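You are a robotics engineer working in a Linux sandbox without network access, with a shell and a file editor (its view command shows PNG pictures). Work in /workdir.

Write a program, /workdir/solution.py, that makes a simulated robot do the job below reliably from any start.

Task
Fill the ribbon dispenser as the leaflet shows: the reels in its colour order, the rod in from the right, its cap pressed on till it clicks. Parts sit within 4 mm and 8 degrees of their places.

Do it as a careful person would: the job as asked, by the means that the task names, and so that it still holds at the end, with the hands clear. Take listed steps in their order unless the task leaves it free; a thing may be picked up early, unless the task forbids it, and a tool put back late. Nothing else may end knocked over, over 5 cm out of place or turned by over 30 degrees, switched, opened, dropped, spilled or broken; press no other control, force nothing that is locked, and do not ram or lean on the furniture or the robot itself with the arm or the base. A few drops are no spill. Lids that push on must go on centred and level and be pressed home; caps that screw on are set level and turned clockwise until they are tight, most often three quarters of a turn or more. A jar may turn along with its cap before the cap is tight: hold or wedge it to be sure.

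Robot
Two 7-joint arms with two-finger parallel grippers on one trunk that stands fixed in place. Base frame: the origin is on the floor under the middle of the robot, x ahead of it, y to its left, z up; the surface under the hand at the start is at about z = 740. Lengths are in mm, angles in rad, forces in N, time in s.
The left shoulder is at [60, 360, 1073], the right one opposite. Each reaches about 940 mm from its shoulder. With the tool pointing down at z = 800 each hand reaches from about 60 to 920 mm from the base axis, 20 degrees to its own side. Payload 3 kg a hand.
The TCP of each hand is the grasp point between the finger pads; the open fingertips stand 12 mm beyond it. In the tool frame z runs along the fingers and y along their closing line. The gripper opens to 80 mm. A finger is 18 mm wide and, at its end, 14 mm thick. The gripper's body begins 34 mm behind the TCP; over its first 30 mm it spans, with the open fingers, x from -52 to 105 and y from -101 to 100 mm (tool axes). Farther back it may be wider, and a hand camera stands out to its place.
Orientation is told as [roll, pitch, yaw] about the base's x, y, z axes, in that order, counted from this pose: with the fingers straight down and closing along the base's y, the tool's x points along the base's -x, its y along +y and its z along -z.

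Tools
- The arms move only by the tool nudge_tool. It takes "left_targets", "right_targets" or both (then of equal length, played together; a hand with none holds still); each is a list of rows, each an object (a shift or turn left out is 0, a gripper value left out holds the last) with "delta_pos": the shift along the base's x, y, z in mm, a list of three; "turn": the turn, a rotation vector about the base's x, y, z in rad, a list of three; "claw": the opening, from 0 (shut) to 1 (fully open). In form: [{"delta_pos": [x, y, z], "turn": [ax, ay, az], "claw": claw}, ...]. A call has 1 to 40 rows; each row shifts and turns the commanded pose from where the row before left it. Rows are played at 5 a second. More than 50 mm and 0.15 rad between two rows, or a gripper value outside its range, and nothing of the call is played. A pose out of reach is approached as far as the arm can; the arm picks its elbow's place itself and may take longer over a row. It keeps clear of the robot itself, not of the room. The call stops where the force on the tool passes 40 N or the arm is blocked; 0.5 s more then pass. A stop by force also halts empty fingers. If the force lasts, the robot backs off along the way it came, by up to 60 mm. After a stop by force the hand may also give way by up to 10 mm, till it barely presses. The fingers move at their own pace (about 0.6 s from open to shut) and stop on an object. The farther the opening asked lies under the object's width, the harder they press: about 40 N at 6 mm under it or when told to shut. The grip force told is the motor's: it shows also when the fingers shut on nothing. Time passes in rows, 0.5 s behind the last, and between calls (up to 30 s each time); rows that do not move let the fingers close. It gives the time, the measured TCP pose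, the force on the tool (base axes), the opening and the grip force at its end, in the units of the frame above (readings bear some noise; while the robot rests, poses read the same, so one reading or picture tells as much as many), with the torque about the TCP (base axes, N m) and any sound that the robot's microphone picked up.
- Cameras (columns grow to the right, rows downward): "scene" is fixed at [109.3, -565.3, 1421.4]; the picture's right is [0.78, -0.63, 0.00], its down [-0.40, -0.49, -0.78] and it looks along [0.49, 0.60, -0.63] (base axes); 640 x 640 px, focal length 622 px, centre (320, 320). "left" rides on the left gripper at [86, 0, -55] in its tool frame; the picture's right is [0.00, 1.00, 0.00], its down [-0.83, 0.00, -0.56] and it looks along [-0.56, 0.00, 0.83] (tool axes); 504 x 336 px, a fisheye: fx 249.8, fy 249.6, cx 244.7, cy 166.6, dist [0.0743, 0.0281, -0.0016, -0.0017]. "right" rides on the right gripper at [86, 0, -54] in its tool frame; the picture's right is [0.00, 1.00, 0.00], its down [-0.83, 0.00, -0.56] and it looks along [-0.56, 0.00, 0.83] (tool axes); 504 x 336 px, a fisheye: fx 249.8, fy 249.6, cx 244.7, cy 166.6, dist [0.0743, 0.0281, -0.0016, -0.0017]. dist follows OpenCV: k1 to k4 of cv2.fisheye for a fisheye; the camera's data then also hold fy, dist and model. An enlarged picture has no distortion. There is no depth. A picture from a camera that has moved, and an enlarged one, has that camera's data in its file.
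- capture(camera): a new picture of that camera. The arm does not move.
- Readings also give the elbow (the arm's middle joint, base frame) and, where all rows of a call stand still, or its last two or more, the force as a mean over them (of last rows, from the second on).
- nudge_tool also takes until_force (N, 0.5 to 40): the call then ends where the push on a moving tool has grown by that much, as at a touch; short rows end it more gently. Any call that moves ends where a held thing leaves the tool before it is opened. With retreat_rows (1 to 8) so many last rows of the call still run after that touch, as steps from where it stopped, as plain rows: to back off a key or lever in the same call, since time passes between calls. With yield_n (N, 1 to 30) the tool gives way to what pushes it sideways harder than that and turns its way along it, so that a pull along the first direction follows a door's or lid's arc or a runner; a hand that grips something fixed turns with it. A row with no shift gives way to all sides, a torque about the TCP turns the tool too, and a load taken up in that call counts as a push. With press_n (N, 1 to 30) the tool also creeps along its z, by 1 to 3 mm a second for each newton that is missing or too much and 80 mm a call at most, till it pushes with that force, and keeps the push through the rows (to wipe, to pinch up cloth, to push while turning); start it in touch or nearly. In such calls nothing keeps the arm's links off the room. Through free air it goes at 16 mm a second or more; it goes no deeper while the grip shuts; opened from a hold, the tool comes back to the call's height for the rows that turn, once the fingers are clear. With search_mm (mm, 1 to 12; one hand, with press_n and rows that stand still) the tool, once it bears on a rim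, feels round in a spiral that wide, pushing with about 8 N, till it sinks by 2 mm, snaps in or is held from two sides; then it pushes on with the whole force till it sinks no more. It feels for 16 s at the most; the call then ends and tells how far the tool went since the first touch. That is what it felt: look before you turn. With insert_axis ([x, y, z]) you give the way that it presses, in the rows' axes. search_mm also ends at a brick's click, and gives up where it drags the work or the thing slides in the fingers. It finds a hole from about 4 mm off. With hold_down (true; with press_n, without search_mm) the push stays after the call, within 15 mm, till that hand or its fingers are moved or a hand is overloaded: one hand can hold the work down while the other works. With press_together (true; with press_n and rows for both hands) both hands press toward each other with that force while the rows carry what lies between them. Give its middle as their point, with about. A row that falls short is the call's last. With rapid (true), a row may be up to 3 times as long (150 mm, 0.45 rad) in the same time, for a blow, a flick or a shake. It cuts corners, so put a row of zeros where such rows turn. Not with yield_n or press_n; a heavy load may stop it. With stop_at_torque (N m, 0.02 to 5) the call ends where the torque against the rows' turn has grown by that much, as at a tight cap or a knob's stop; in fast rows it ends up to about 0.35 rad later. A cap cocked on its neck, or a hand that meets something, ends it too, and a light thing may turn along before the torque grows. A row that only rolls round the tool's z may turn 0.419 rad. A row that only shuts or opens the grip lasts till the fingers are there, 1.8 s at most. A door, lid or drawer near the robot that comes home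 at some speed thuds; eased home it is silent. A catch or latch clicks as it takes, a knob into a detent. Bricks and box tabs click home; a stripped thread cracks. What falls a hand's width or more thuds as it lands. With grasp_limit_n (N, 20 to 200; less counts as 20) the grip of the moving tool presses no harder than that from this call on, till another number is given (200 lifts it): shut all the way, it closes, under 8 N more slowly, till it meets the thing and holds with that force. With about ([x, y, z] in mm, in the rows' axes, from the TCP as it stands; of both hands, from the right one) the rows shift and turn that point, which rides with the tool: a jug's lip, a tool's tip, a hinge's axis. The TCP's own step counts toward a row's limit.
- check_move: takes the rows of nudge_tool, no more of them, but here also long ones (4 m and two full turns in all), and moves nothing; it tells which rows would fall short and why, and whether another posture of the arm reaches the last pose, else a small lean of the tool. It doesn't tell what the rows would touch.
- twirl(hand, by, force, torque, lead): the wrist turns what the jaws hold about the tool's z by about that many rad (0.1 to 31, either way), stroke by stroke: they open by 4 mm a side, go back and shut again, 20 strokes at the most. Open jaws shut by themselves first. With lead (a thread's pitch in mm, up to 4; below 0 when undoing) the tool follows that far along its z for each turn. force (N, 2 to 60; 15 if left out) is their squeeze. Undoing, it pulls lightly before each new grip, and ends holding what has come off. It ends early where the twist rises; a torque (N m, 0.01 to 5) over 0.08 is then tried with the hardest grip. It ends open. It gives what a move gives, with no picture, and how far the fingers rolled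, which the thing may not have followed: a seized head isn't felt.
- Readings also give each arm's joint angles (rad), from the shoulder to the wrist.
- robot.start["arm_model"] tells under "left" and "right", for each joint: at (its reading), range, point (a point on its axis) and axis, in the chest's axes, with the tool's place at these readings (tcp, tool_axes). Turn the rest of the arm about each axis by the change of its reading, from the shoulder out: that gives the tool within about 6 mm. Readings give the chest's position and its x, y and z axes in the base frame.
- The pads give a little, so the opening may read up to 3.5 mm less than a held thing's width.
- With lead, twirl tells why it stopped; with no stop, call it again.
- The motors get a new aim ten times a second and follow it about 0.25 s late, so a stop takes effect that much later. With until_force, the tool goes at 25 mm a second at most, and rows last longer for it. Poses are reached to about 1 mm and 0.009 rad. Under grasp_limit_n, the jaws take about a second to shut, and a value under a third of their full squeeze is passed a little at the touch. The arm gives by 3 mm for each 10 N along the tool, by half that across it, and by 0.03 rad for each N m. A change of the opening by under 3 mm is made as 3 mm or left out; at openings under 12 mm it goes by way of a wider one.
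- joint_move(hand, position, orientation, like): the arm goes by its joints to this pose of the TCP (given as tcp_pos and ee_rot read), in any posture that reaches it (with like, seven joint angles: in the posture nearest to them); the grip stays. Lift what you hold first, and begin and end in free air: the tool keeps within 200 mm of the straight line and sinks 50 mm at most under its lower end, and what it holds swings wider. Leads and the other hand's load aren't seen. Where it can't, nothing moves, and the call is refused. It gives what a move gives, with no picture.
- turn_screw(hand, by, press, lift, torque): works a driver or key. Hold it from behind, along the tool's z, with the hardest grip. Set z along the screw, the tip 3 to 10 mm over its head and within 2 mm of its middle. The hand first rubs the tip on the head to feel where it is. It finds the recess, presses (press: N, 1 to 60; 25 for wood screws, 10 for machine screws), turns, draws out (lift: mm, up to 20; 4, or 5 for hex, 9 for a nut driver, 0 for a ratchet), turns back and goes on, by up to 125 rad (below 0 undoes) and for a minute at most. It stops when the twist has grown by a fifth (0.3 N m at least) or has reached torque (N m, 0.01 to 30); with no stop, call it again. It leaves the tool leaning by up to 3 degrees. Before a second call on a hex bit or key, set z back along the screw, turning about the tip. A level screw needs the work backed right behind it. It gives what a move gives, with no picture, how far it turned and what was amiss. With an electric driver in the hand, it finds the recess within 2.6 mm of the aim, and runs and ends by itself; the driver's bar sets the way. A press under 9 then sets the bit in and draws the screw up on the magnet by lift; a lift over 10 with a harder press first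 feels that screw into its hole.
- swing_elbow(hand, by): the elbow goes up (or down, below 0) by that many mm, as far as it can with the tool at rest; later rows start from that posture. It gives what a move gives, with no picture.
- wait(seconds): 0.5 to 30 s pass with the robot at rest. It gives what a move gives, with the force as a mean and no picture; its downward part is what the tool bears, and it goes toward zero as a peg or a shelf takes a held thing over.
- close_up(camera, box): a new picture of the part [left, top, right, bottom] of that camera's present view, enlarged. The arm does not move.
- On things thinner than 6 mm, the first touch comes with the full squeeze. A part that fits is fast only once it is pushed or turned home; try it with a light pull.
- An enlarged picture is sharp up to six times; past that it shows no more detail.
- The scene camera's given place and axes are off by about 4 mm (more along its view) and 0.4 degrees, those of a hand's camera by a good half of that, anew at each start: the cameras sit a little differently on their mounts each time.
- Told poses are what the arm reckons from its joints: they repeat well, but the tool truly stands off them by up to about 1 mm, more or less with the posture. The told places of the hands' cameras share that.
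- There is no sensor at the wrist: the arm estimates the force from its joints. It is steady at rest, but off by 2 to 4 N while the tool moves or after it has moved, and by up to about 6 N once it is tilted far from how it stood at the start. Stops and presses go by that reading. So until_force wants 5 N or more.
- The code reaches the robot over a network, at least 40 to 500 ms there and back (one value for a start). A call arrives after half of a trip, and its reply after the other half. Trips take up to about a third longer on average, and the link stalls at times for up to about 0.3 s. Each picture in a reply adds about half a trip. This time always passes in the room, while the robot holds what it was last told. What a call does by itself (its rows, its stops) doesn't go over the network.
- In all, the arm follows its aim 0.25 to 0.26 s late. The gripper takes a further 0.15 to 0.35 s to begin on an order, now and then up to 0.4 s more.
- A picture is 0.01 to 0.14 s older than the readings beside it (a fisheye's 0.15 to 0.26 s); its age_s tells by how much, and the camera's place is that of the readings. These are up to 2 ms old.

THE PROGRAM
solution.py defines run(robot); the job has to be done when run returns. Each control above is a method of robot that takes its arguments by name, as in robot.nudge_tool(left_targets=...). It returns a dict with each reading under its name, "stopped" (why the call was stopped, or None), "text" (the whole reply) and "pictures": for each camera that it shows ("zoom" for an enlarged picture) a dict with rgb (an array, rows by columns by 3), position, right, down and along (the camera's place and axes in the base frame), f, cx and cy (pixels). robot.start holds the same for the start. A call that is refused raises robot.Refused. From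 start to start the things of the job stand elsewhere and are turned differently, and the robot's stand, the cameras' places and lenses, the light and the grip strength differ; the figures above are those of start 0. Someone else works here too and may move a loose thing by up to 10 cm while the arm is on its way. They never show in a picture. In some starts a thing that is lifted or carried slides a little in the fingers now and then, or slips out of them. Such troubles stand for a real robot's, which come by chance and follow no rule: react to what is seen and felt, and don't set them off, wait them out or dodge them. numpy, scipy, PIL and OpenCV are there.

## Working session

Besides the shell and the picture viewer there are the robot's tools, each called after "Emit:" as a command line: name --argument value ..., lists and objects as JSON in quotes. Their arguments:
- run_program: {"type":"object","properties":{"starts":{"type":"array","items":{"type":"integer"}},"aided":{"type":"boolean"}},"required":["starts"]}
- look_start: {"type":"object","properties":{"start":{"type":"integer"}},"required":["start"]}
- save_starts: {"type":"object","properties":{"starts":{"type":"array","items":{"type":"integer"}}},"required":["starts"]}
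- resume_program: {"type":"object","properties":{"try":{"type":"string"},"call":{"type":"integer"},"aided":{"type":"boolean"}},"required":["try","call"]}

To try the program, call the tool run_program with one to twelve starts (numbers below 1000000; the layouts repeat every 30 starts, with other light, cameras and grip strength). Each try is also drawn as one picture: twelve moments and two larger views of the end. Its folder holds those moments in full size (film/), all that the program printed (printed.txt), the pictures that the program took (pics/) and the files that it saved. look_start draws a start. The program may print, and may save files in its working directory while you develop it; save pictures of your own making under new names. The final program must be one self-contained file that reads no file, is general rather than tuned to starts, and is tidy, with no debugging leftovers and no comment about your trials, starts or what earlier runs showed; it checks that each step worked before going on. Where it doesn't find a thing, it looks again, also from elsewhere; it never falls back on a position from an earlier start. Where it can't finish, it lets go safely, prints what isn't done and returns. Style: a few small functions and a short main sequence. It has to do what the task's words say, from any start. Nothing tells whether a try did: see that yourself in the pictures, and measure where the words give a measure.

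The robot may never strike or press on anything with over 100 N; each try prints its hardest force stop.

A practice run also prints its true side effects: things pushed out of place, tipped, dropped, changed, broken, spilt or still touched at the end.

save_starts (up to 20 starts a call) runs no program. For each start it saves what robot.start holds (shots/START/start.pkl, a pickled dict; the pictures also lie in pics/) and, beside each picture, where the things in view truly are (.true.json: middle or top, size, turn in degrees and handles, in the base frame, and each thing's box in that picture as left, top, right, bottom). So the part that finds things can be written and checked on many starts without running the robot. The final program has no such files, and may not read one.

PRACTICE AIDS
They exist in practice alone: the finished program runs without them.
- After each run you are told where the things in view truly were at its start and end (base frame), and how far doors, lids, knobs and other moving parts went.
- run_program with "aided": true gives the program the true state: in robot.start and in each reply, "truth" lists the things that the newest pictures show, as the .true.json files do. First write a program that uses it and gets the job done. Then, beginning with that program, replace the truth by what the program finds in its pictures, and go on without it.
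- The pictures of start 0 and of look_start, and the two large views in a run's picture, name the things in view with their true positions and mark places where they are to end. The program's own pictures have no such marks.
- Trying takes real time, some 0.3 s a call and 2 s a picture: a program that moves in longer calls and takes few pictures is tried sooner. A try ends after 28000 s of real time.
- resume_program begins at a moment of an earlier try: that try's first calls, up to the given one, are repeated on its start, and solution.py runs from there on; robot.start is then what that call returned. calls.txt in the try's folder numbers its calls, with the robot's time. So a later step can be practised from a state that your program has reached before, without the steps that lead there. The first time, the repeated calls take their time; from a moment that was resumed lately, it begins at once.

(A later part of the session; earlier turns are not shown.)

```bash
cd /workdir && cat src/shim.py; for s in 1 8 15; do echo "=== $s"; tail -n 30 runs/053_start$s/log.txt | cut -c1-220; done
```

```text
# ======================= dev shim
import sys as _sys, time as _time, os as _os, pickle as _pk, builtins as _bi, traceback as _tb
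np.set_printoptions(precision=1, suppress=True, linewidth=250)
_log = open('log.txt', 'w', buffering=1); _st = dict(t=0, truth=[], n=0, pic=0, bench=None); _t0 = _time.time()
def L(*a): _bi.print('[%d t%.0f cpu%.0f]' % (_st['n'], _st['t'], _time.process_time()), *a, file=_log)
def print(*a):
    L('PRINT', *a); _bi.print(*a); _st['mis'] = _st.get('mis', 0) + 1
    if QUICK and _st['mis'] > 8: raise KeyboardInterrupt
_moves = []; _rng = np.random.default_rng(int(_time.time() * 1e6) % 2**31)
class _R:
    def __init__(s, r): s.r = r; s.start = r.start; s.Refused = r.Refused
    def __getattr__(s, k):
        def f(**kw):
            b = _st['bench']
            if k == 'nudge_tool' and b and _st.get('travel'):
                for arm in b.arms:
                    p = arm.held; key = arm.name + '_targets'
                    if p and key in kw and not getattr(p, 'dropped', 0) and p.name.split()[-1] == INJECT.get('overbox'):
                        c = carried(inv(b.box.pose), p.middle); rows = kw[key]; mv = [j for j, q in enumerate(rows) if q['delta_pos'][0] > 5]
                        if abs(c[0] + 85) < 15 and abs(c[1]) < 60 and c[2] > 70 and len(mv) > 3:
                            p.dropped = 1; i = mv[-1 - _rng.integers(0, 4)]; frac = _rng.random()
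                            r = s.r.nudge_tool(**{key: rows[:i] + [{'delta_pos': [frac * v for v in rows[i]['delta_pos']]}, STILL, {'claw': min(1, (arm.gap + 8) / 80)}, STILL]}); _st['n'] += 1
                            L('INJECT', p.name, 'row', i, 'of', len(rows), 'hand in box frame', carried(inv(b.box.pose), r[arm.name + '_tcp_pos']))
                            kw = {key: [{'claw': 0}] + 4 * [STILL]}
                    if p and key in kw and not getattr(p, 'dropped', 0) and len(kw[key]) > 5 and _rng.random() < INJECT.get(p.name.split()[-1] + ('' if p.name[-4:] != 'reel' or arm.gap < 30 else 'flat'), 0):
                        p.dropped = 1; rows = kw[key]; i = _rng.integers(0, len(rows) - 3)
                        r = s.r.nudge_tool(**{key: rows[:i] + [dict(rows[i], claw=min(1, (arm.gap + 8) / 80))] + rows[i + 1:i + 3]}); _st['n'] += 1
                        L('INJECT', p.name, 'row', i, 'of', len(rows), 'hand in box frame', carried(inv(b.box.pose), r[arm.name + '_tcp_pos']), [l for l in r['text'].split('\n') if 'heard' in l])
                        kw = {key: [{'claw': 0}] + 4 * [STILL]}
            r = getattr(s.r, k)(**kw); _st['n'] += 1; _st['t'] = r.get('t', _st['t'])
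            for h in ('left', 'right'):
                if k == 'nudge_tool' and h + '_targets' in kw: _moves.append((_st['n'], h, kw[h + '_targets'], r[h + '_tcp_pos'], r[h + '_ee_rot'], r['stopped'], 'until_force' in kw, r[h + '_contact_force'], r[h + '_finger_gap'], r[h + '_elbow'], r[h + '_joint angles']))
            if k == 'joint_move': L('untwist', kw['hand'], [m[10] for m in _moves if m[1] == kw['hand']][-1], r[kw['hand'] + '_joint angles'], r['stopped'])
            if INJECT.get('deaf'): r['text'] = r['text'].replace('snap', 'xxx').replace('click', 'xxx')
            if r.get('truth'): _st['truth'] = r['truth']
            if k in ('capture', 'close_up'): _st['pic'] = _st['n']
            x = [l for l in r['text'].split('\n') if any(w in l for w in ('heard', 'stopped', 'reach', 'short')) and 'every row is in reach' not in l]
            if x: L(k, [a for a in kw if 'targets' in a], ' | '.join(y[:110] for y in x), *[(h, r.get(h + '_tcp_pos'), r.get(h + '_contact_force'), r.get(h + '_finger_gap')) for h in ('left', 'right') if h + '_targets' in kw])
            return r
        return f
_NM = {BOX: 'ribbon dispenser', LEAFLET: 'ribbon dispenser leaflet', ROD: 'wooden rod', CAP: 'end cap', DIVIDER: 'divider', REEL: 'ribbon reel'}
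def _err(shape, pose):
    c = carried(pose, shape.middle); T = [t for t in _st['truth'] if t['name'] == _NM[shape]]
    if not T: return ''
    t = min(T, key=lambda t: norm(c - t['centre'])); return 'err %s (y%s t%s)' % (c - t['centre'], t['yaw'], t['tilt'])
_fits = []; _refine = refine; _saved = []
def refine(view, shape, tint, pose, spread, bodies=(), axes=np.eye(3)):
    p, q = _refine(view, shape, tint, pose, spread, bodies, axes); _fits.append((view, shape, tint, pose, p, q, spread, list(bodies), axes)); return p, q
def _report(tag):
    if not _fits: return
    view, shape, tint, p0, p, q, spread, bodies, axes = max(_fits, key=lambda f: f[5]); n = getattr(view, 'n', 0)
    L(tag, 'pic', n, _NM[shape].split()[-1], tint, 'q', ' '.join('%.2f' % f[5] for f in _fits[:1] + sorted(_fits[1:], key=lambda f: -f[5])[:3]), 'at', figures(p), 'moved %.1f' % apart(shape, p, p0), _err(shape, p))
    names = {id(v): k for k, v in globals().items() if isinstance(v, Shape)}; names.update({id(f): 'FINGERS[%d]' % k for k, f in enumerate(FINGERS)})
    _saved.append(dict(tag=tag, n=n, shape=names[id(shape)], tint=tint, p0=_fits[0][3], p=p, q=q, spread=_fits[0][6], axes=axes, mount=inv(view.told) @ view.camera, grey=view.grey0,
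                       bodies=[(names[id(a)], b) for a, b in bodies], hand=[(names[id(a)], b) for a, b in view.bodies], truth=_st['truth']))
    _fits.clear()
_look = Arm.look
def _look2(s, *a):
    _report('fit'); v = _look(s, *a); v.n = _st['pic']; v.grey0 = s.grey; return v
Arm.look = _look2
def _wrap(owner, name, before=None, after=None):
    f = owner[name] if isinstance(owner, dict) else getattr(owner, name)
    def g(*a, **k):
        if before: before(*a)
        try: r = f(*a, **k)
        except Mishap as m:
            _report(name); L('MISHAP in', name, m); raise
        if after: after(r, *a)
        return r
    owner.__setitem__(name, g) if isinstance(owner, dict) else setattr(owner, name, g)
G = globals()
_wrap(Bench, 'watch', after=lambda r, b, arm, part: _report('watch ' + arm.name + (' ok' if r else ' FAIL')))
_wrap(Bench, 'likenesses', after=lambda r, b, v, part, *a: (_report('search') if len(a) < 2 or a[1] > 30 else None))
_wrap(Bench, 'find_fallen', after=lambda r, b, part: (_fits.clear(), L('FALLEN', r, figures(inv(b.box.pose) @ part.pose), _err(part.shape, part.pose))))
_tumbles = tumbles; _cases = []
def tumbles(views, bodies, mat, shape, tint, near):
    names = {id(v): k for k, v in globals().items() if isinstance(v, Shape)}; names.update({id(f): 'FINGERS[%d]' % k for k, f in enumerate(FINGERS)})
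    _cases.append(dict(views=[dict(n=v.n, mount=inv(v.told) @ v.camera, grey=v.grey0, hand=[(names[id(a)], b) for a, b in v.bodies]) for v in views], bodies=[(names[id(a)], b) for a, b in bodies], shape=names[id(shape)], tint=tint, near=near, mat=mat.corners, truth=_st['truth']))
    _pk.dump(_cases, open('cases.pkl', 'wb'))
    return _tumbles(views, bodies, mat, shape, tint, near)
_wrap(Bench, 'locate', before=lambda b, part, *a: L('locate', part.name))
_wrap(Bench, '__init__', after=lambda r, b, *a: _st.update(bench=b))
_wrap(G, 'check_hold', after=lambda r, b, arm: (_report('hold'), L('  grip', figures(inv(arm.held.local)), 'gap', arm.gap)))
_wrap(G, 'calibrate', after=lambda r, b, arm: (_report('fit'), L('mount', arm.name, figures(arm.mount), 'grey', arm.grey, 'box', figures(b.box.pose))))
_wrap(G, 'read_order', after=lambda r, b: L('order', r))
_wrap(G, 'mat_in', after=lambda r, v: L('mat', r.corners[::2, :2].tolist()))
def _names():
    names = {id(v): k for k, v in globals().items() if isinstance(v, Shape)}; return names
_states = []
def _state(b, part, goal):
    _states.append(dict(n=_st['n'], parts=[(p.pose, p.known, p.carrier is b.box) for p in b.parts], part=b.parts.index(part), goal=goal, mat=b.mat.corners,
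        holders=[(_names()[id(a)], p) for a, p in b.holders], arms=[(a.pose, a.home, a.gap) for a in b.arms]))
    _pk.dump(_states, open('states.pkl', 'wb'))
_wrap(G, 'plan', before=_state, after=lambda r, b, part, goal: L('PLAN', part.name, r[0].name, 'hand', figures(hand_for(b, part, part.pose, r[1])[0]), 'to', figures(r[2] @ r[1]), 'final' if r[2] is goal else 'regrasp', 'w %.0f' % part.width(r[1])))
_wrap(G, 'take', after=lambda r, b, arm, part, grip: L('took', part.name, 'gap', arm.gap, figures(arm.pose)))
_wrap(G, 'release', before=lambda arm, *a: (_report('fit'), L('release', figures(arm.pose), 'F', arm.force)))
_wrap(G, 'fit', after=lambda r, b, part, seat, f: _st.update(mis=0) or L('SEATED', part.name, figures(part.local), 'apart %.1f' % apart(part.shape, part.local, seat)))
_wrap(G, 'make_room', before=lambda b, p: L('MAKEROOM', figures(p.local)))
_wrap(G, 'slide_to_middle', before=lambda b, p: L('SLIDE', figures(p.local)))
_wrap(G, 'squeeze', after=lambda r, b, step: L('squeeze', step, *[(a.pose[:3, 3], a.force) for a in b.arms]))
_wrap(Arm, 'aim', after=lambda r, arm, hand, point=(0, 0, 0): L('  aim', carried(arm.pose, point) - carried(hand, point), figures(inv(hand) @ arm.pose)[3:]))
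_wrap(Arm, 'feel', after=lambda r, arm, hand, *a: L('  feel left %.1f' % r, (arm.pose - hand)[:3, 3], 'F', arm.force))
_travel = Bench.travel
def _travel2(*a):
    _st['travel'] = 1
    try: return _travel(*a)
    finally: _st['travel'] = 0
Bench.travel = _travel2
_fit0 = fit
def fit(bench, part, *a):
    if STOP and STOP in part.name: raise KeyboardInterrupt
    try: return _fit0(bench, part, *a)
    except Mishap as m:
        if 'cannot be found' in str(m) and QUICK: raise KeyboardInterrupt
        raise
_wrap(G, 'watch_rod', after=lambda r, *a: _report('rod'))
def _resume(robot):
    import re
    name, k = RESUME; st = _pk.load(open(f'/workdir/runs/{name}/states.pkl', 'rb'))[k]
    robot.start = dict(robot.start, pictures={h: robot.capture(camera=h)['pictures'][h] for h in ('left', 'right')})
    b = Bench(robot)
    for p, (pose, known, inbox) in zip(b.parts, st['parts']): p.place(pose, b.box if inbox else None, known)
    b.mat = Shape([st['mat']], spacing=2000); b.holders = [(eval(a), p) for a, p in st['holders']]
    text = open(f'/workdir/runs/{name}/log.txt').read()
    for a, (pose, home, gap) in zip(b.arms, st['arms']):
        m = re.search(r'mount %s \[(.*?)\] grey \[(.*?)\]' % a.name, text)
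        a.home, a.mount, a.grey = home, frame(*map(float, m[1].split())), np.array(m[2].split(), float)
    b.active = max(b.arms, key=lambda a: norm(a.pose - a.home))
    part = b.parts[st['part']]; part.handled = True
    for d in b.dividers: d.done = d.carrier is b.box and d is not part
    step = {b.rod: thread_in, b.cap: press_on}.get(part, lower_in); seat = inv(b.box.pose) @ st['goal']
    if INJECT.get('lost'): part.place(HOVER @ st['goal'], known=False)
    persist(b, 5, lambda: fit(b, part, seat, step))
_run = _resume if globals().get('RESUME') else run
def run(robot):
    try: _run(_R(robot))
    except KeyboardInterrupt: pass
    except BaseException:
        L(_tb.format_exc()); raise
    finally:
        L('END real %.0f' % (_time.time() - _t0)); _pk.dump(_moves, open('moves.pkl', 'wb')); _pk.dump(_saved, open('fits.pkl', 'wb'))
=== 1
[440 t956 cpu132] release [623.1 -85.3 777.9 -60.5  61.   -0.2] F [1.  1.5 1.6]
[442 t960 cpu132] locate blue reel
[445 t965 cpu132] watch right ok pic 445 reel blue q 0.75 at [ 620.4  -79.6  777.2 -150.     5.2    0. ] moved 1.3 err [ 0.4 -0.6  1.2] (y30.0 t90)
[446 t965 cpu132] PLAN blue reel right hand [618.3 -80.8 805.1  30.   -5.   -0. ] to [602.3  49.3 809.1   0.1 -20.    0. ] final w 20
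[449 t971 cpu132] watch right ok pic 449 reel blue q 0.72 at [620.2 -79.6 776.6  29.9  18.8  -0.1] moved 0.7 err [ 0.2 -0.6  0.6] (y30.0 t90)
[453 t978 cpu132]   aim [ 0.2 -0.7 -0.3] [ 0.2  0.3 -0.2]
[454 t981 cpu132]   feel left 0.0 [-0.1  1.1 -0.3] F [0.1 0.3 1.7]
[455 t982 cpu132]   aim [ 0.1 -0.2  0. ] [-0.3 -0.3  0.1]
[456 t984 cpu132] took blue reel gap 19.5 [618.5 -81.4 804.7  29.7  -5.3  -0.1]
[458 t990 cpu132] INJECT blue reel row 7 of 12 hand in box frame [-14.9 -27.8 132.2]
[460 t998 cpu132] MISHAP in fit the blue reel slipped from the fingers
[460 t998 cpu132] PRINT Mishap: the blue reel slipped from the fingers
[462 t1000 cpu132] untwist left [-0.068, -0.161, -0.175, 2.391, -0.035, 0.904, -0.215] [-0.068, -0.161, -0.175, 2.391, -0.035, 0.904, -0.215] None
[464 t1005 cpu132] untwist right [1.196, 0.353, -0.552, 1.887, -0.072, 0.677, 0.75] [0.051, -0.194, 0.024, 2.428, 0.003, 0.908, 0.072] None
[464 t1005 cpu132] locate blue reel
[467 t1010 cpu132] watch right ok pic 467 dispenser white q 0.88 at [611.4  75.7 747.9   0.2  -0.1  -0. ] moved 1.2 err [ 0.4 -0.3 -0.1] (y-90.0 t0)
[487 t1074 cpu165] fit pic 485 reel blue q 0.00 0.53 0.51 0.50 at [ 610.7   42.7  781.9 -176.2   13.     3.8] moved 3.3 err [-1.3 -5.3 -0.1] (y180.0 t90)
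[488 t1074 cpu165] watch right FAIL pic 488 reel blue q 0.62 at [609.2  47.  782.6 179.9  -5.8   1. ] moved 5.2 err [-2.8 -1.   0.6] (y180.0 t90)
[491 t1077 cpu165] watch right FAIL pic 491 reel blue q 0.58 at [ 612.2   47.3  783.1 -179.9    4.7    0.3] moved 4.6 err [ 0.2 -0.7  1.1] (y180.0 t90)
[491 t1077 cpu165] FALLEN False [  1.4 -31.   32.1 179.6  -0.    4.9] err [ 0.9 -3.3 -2.1] (y180.0 t90)
[500 t1092 cpu166] untwist right [0.845, 0.443, -0.562, 1.669, 0.253, 1.108, 0.204] [0.051, -0.194, 0.023, 2.429, 0.003, 0.908, 0.075] None
[508 t1104 cpu167] untwist left [0.058, 0.264, 0.084, 1.857, -0.023, 1.018, 0.155] [-0.147, -0.159, -0.096, 2.393, -0.019, 0.902, -0.234] None
[516 t1116 cpu167] untwist right [0.017, 0.255, 0.007, 1.866, -0.002, 1.025, 0.019] [0.044, -0.194, 0.033, 2.429, 0.005, 0.906, 0.075] None
[528 t1136 cpu169] untwist left [0.485, 0.188, 0.307, 1.972, -0.066, 0.991, 0.829] [-0.058, -0.157, -0.185, 2.388, -0.038, 0.911, -0.215] None
[533 t1145 cpu169] untwist right [0.223, 0.387, 0.164, 1.681, -0.073, 1.079, 0.407] [0.037, -0.195, 0.04, 2.431, 0.007, 0.904, 0.072] None
[541 t1158 cpu170] untwist left [0.017, 0.267, 0.129, 1.854, -0.04, 1.023, 0.166] [-0.19, -0.157, -0.054, 2.391, -0.01, 0.906, -0.234] None
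[549 t1170 cpu171] untwist right [0.009, 0.257, 0.019, 1.864, -0.009, 1.021, 0.033] [0.033, -0.195, 0.042, 2.431, 0.007, 0.906, 0.072] None
[555 t1177 cpu172] MISHAP in locate the blue reel cannot be found
[555 t1177 cpu172] MISHAP in fit the blue reel cannot be found
[555 t1177 cpu172] END real 1013
=== 8
[464 t946 cpu133] locate blue reel
[467 t951 cpu133] watch right ok pic 467 reel blue q 0.82 at [ 520.2 -317.2  776.7  -90.     4.3    0. ] moved 3.0 err [ 0.2 -1.2  0.7] (y-90.0 t90)
[468 t951 cpu133] PLAN blue reel right hand [ 520.2 -317.2  804.7  -90.    -0.     0. ] to [ 561.8 -152.8  809.9    0.3   -0.     0. ] final w 20
[471 t958 cpu134] watch right ok pic 471 reel blue q 0.68 0.68 0.47 0.31 at [ 520.5 -316.5  777.2  -89.9    4.4    0.3] moved 2.2 err [ 0.5 -0.5  1.2] (y-90.0 t90)
[475 t965 cpu134]   aim [-0.5 -0.2 -0.3] [-0.2  0.2 -0.3]
[476 t968 cpu134]   feel left 0.0 [-0.1 -0.4  0. ] F [ 1.6 -0.9  3.3]
[477 t969 cpu134]   aim [-0.1 -0.5  0.1] [0.  0.  0.2]
[478 t971 cpu134] took blue reel gap 19.4 [ 520.4 -317.2  805.2  -89.9   -0.     0.2]
[481 t982 cpu134] INJECT blue reel row 6 of 12 hand in box frame [-26.  -28.3 133.6]
[483 t989 cpu134] MISHAP in fit the blue reel slipped from the fingers
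[483 t989 cpu134] PRINT Mishap: the blue reel slipped from the fingers
[485 t991 cpu134] untwist left [0.124, -0.176, 0.054, 2.41, 0.016, 0.906, 0.169] [0.124, -0.176, 0.054, 2.41, 0.016, 0.906, 0.169] None
[487 t996 cpu134] untwist right [0.208, -0.03, 0.199, 2.243, 0.01, 0.923, 0.393] [-0.143, -0.113, -0.194, 2.339, -0.03, 0.916, -0.316] None
[487 t996 cpu134] locate blue reel
[490 t1002 cpu134] watch right ok pic 490 dispenser white q 0.91 at [ 561.7 -125.6  747.9    0.3   -0.     0. ] moved 0.3 err [ 0.7 -0.6 -0.1] (y-90.0 t0)
[495 t1013 cpu134] untwist right [1.648, 0.188, -1.019, 2.082, -0.274, 1.127, 2.068] [-0.145, -0.115, -0.195, 2.339, -0.028, 0.916, -0.323] None
[512 t1069 cpu167] fit pic 493 reel blue q 0.00 0.52 0.49 0.49 at [ 563.5 -156.   781.3  -21.9   79.1  -21.4] moved 2.1 err [ 0.5 -3.  -0.7] (y0.0 t90)
[513 t1069 cpu167] watch right FAIL pic 513 reel blue q 0.53 at [ 562.5 -154.   783.1    0.2    2.6   -0.3] moved 4.0 err [-0.5 -1.   1.1] (y0.0 t90)
[516 t1073 cpu167] watch right FAIL pic 516 reel blue q 0.65 at [ 562.8 -153.8  782.6   -0.3   17.5   -1. ] moved 4.0 err [-0.2 -0.8  0.6] (y0.0 t90)
[516 t1073 cpu167] FALLEN False [  2.1 -30.7  32.6   0.1  -0.   -4.4] err [ 1.  -3.3 -1.5] (y0.0 t90)
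[528 t1091 cpu168] untwist right [0.623, -0.023, 0.152, 2.236, 0.002, 0.932, 0.768] [-0.093, -0.119, -0.248, 2.344, -0.031, 0.913, -0.321] None
[533 t1099 cpu168] untwist left [0.293, 0.307, 0.194, 1.798, -0.072, 1.044, 0.517] [0.113, -0.176, 0.066, 2.41, 0.012, 0.908, 0.173] None
[541 t1109 cpu169] untwist right [-0.152, 0.199, -0.171, 1.951, 0.035, 0.991, -0.34] [-0.157, -0.119, -0.182, 2.347, -0.031, 0.906, -0.319] None
[550 t1120 cpu169] untwist left [0.068, 0.113, 0.047, 2.063, 0.0, 0.965, 0.117] [0.099, -0.178, 0.079, 2.412, 0.023, 0.904, 0.166] None
[561 t1138 cpu171] untwist right [0.37, -0.023, 0.403, 2.234, 0.014, 0.935, 0.757] [-0.15, -0.117, -0.19, 2.342, -0.023, 0.913, -0.328] None
[566 t1146 cpu171] untwist left [0.271, 0.311, 0.216, 1.798, -0.077, 1.044, 0.518] [0.094, -0.175, 0.086, 2.407, 0.021, 0.911, 0.164] None
[574 t1157 cpu172] untwist right [-0.105, 0.202, -0.22, 1.95, 0.047, 0.995, -0.349] [-0.108, -0.119, -0.23, 2.346, -0.038, 0.909, -0.316] None
[580 t1165 cpu173] MISHAP in locate the blue reel cannot be found
[580 t1165 cpu173] MISHAP in fit the blue reel cannot be found
[580 t1165 cpu173] END real 1003
=== 15
[436 t900 cpu132] watch right ok pic 436 reel blue q 0.77 at [ 560.3 -237.9  776.5 -119.9    6.5    0. ] moved 2.1 err [-0.7  0.1  0.5] (y60.0 t90)
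[438 t905 cpu132] untwist right [1.016, 0.042, -0.799, 2.169, 0.042, 0.946, 0.192] [-0.106, -0.155, -0.141, 2.386, -0.024, 0.913, -0.229] None
[439 t905 cpu132] PLAN blue reel right hand [ 560.3 -237.9  804.5   60.1    0.    -0. ] to [ 560.3 -103.5  810.3   -0.1   -0.     0. ] final w 20
[442 t912 cpu133] watch right ok pic 442 reel blue q 0.69 0.69 0.61 0.42 at [ 560.3 -238.2  776.8   59.9    9.    -0.2] moved 0.5 err [-0.7 -0.2  0.8] (y60.0 t90)
[446 t918 cpu133]   aim [-0.4  0.3  0.9] [-0.3 -0.1  0.2]
[447 t922 cpu133]   feel left 0.0 [-0.2  0.3 -0.5] F [-0.1 -0.1 -1.7]
[451 t927 cpu133]   aim [-0.2  0.4  0.3] [-0.1  0.  -0.3]
[452 t929 cpu133] took blue reel gap 19.6 [ 560.6 -238.6  805.1   59.8    0.    -0.3]
[454 t936 cpu133] INJECT blue reel row 4 of 12 hand in box frame [-43.  -27.4 134. ]
[455 t941 cpu133] nudge_tool ['right_targets'] heard: thud ('right', [517.3, -103.4, 882.3], [2.2, -0.4, -1.6], 0.0)
[456 t943 cpu133] MISHAP in fit the blue reel slipped from the fingers
[456 t943 cpu133] PRINT Mishap: the blue reel slipped from the fingers
[458 t945 cpu133] untwist left [0.094, -0.192, -0.016, 2.426, -0.007, 0.909, 0.084] [0.094, -0.192, -0.016, 2.426, -0.007, 0.909, 0.084] None
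[460 t949 cpu133] untwist right [0.443, -0.009, 0.07, 2.218, -0.005, 0.939, 0.522] [-0.108, -0.157, -0.134, 2.389, -0.023, 0.906, -0.23] None
[460 t949 cpu133] locate blue reel
[463 t955 cpu133] watch right ok pic 463 dispenser white q 0.92 at [560.7 -75.1 747.9   0.1   0.    0. ] moved 1.0 err [-0.3 -0.1 -0.1] (y-90.0 t0)
[468 t967 cpu133] untwist right [1.904, 0.431, -1.255, 2.005, 0.009, 1.162, 1.948] [-0.105, -0.157, -0.14, 2.389, -0.028, 0.904, -0.227] None
[483 t988 cpu165] FALLEN False [-43.3 -28.4 106.2  -0.2   0.1  -0.1] err [-43.6 -28.6  72. ] (y0.0 t90)
[489 t1028 cpu166] untwist right [-0.321, -0.492, 0.705, 2.597, 0.377, 0.965, 0.098] [-0.131, -0.155, -0.117, 2.388, -0.019, 0.908, -0.23] None
[494 t1036 cpu166] untwist left [0.337, -0.15, 0.347, 2.374, 0.063, 0.904, 0.644] [0.075, -0.195, 0.002, 2.433, 0.005, 0.899, 0.073] None
[499 t1044 cpu166] untwist right [0.065, 0.124, 0.089, 2.049, -0.012, 0.969, 0.154] [-0.134, -0.157, -0.11, 2.389, -0.023, 0.906, -0.234] None
[504 t1051 cpu167] untwist left [0.243, 0.244, 0.164, 1.883, -0.045, 1.023, 0.428] [0.065, -0.194, 0.014, 2.429, 0.0, 0.904, 0.075] None
[512 t1062 cpu167] untwist right [-0.124, 0.154, -0.112, 2.009, 0.019, 0.983, -0.25] [-0.127, -0.155, -0.117, 2.386, -0.024, 0.911, -0.234] None
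[527 t1084 cpu169] untwist left [0.435, -0.141, 0.253, 2.365, 0.045, 0.915, 0.661] [0.068, -0.194, 0.009, 2.428, 0.005, 0.909, 0.077] None
[532 t1092 cpu169] untwist right [0.066, 0.124, 0.086, 2.047, -0.012, 0.972, 0.161] [-0.133, -0.152, -0.112, 2.382, -0.021, 0.915, -0.234] None
[537 t1100 cpu170] untwist left [0.236, 0.241, 0.171, 1.892, -0.052, 1.011, 0.428] [0.059, -0.195, 0.017, 2.431, 0.005, 0.901, 0.077] None
[545 t1111 cpu171] untwist right [-0.12, 0.152, -0.119, 2.012, 0.016, 0.977, -0.241] [-0.122, -0.157, -0.122, 2.391, -0.024, 0.904, -0.225] None
[551 t1118 cpu172] MISHAP in locate the blue reel cannot be found
[551 t1118 cpu172] MISHAP in fit the blue reel cannot be found
[551 t1118 cpu172] END real 997
```

```bash
cd /workdir && ls runs/053_start15 | head -30; cat runs/053_start15/*.txt | grep -i -E "floor|drop|side|true|blue" | head -20; cat endv2.py
```

```text
calls.txt
cases.pkl
film
film.png
fits.pkl
log.txt
moves.pkl
pics
printed.txt
solution.py
states.pkl
[51 t77 cpu4] order ('red', 'yellow', 'green', 'blue', 'pink')
[88 t149 cpu20] locate blue reel
[88 t149 cpu21] search pic 56 reel blue q 0.32 0.79 0.77 0.32 at [ 599.1 -235.1  756.4   -0.6    0.4   90.7] moved 2.0 err [ 2.1 -3.1 -1.6] (y116.0 t0)
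[93 t159 cpu21] watch right ok pic 93 reel blue q 0.92 0.92 0.24 0.24 at [ 596.8 -231.5  758.3    5.2    0.    90.2] moved 4.5 err [-0.2  0.5  0.3] (y116.0 t0)
[275 t526 cpu63] FALLEN True [ 0.5 52.8 35.5 -0.4 -0.  -0.1] err [-0.9 -0.9  1.5] (y0.0 t90)
[342 t683 cpu97] FALLEN True [ 0.5 28.1 34.9  0.   0.1 -0.1] err [-1.  -1.3  1.2] (y0.0 t90)
[413 t847 cpu131] FALLEN True [  -1.8    1.    34.8 -180.     0.    -0. ] err [-2.5 -0.1  1. ] (y0.0 t90)
[416 t853 cpu132] PLAN blue reel right hand [ 596.3 -232.4  764.8   59.4  -28.     0. ] to [ 565.6 -243.2  777.1  -30.    62.     0. ] regrasp w 56
[419 t861 cpu132] watch right ok pic 419 reel blue q 0.89 at [ 596.6 -232.6  758.2  -33.4   -0.    90. ] moved 1.1 err [-0.4 -0.6  0.2] (y116.0 t0)
[426 t873 cpu132] took blue reel gap 55.0 [ 596.1 -233.6  764.3   59.5  -28.2    0.2]
[429 t886 cpu132] hold pic 429 reel blue q 0.64 0.56 0.42 0.39 at [ 560.9 -240.7  796.  -119.8    1.2   -0.2] moved 0.4 err [0.9 0.3 1. ] (y60.0 t90)
[433 t896 cpu132] locate blue reel
[436 t900 cpu132] watch right ok pic 436 reel blue q 0.77 at [ 560.3 -237.9  776.5 -119.9    6.5    0. ] moved 2.1 err [-0.7  0.1  0.5] (y60.0 t90)
[439 t905 cpu132] PLAN blue reel right hand [ 560.3 -237.9  804.5   60.1    0.    -0. ] to [ 560.3 -103.5  810.3   -0.1   -0.     0. ] final w 20
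[442 t912 cpu133] watch right ok pic 442 reel blue q 0.69 0.69 0.61 0.42 at [ 560.3 -238.2  776.8   59.9    9.    -0.2] moved 0.5 err [-0.7 -0.2  0.8] (y60.0 t90)
[452 t929 cpu133] took blue reel gap 19.6 [ 560.6 -238.6  805.1   59.8    0.    -0.3]
[454 t936 cpu133] INJECT blue reel row 4 of 12 hand in box frame [-43.  -27.4 134. ]
[456 t943 cpu133] MISHAP in fit the blue reel slipped from the fingers
[456 t943 cpu133] PRINT Mishap: the blue reel slipped from the fingers
[460 t949 cpu133] locate blue reel
"""the last two pictures that each try took: the box and the cap after the press"""
import sys,glob
from PIL import Image, ImageDraw
D=sorted(glob.glob(f'runs/{sys.argv[1]}_start*')); w=190
M=Image.new('RGB',(8*w,((len(D)+3)//4)*w))
for k,d in enumerate(D):
    P=sorted(glob.glob(d+'/pics/*.png'),key=lambda p:int(p.split('/')[-1].split('_')[0]))[-2:]
    for j,p in enumerate(P):
        im=Image.open(p).convert('RGB').resize((w,w)); ImageDraw.Draw(im).text((3,3),d[-3:],fill=(255,255,0)); M.paste(im,((k%4*2+j)*w,k//4*w))
M.save('v/m.png')
```

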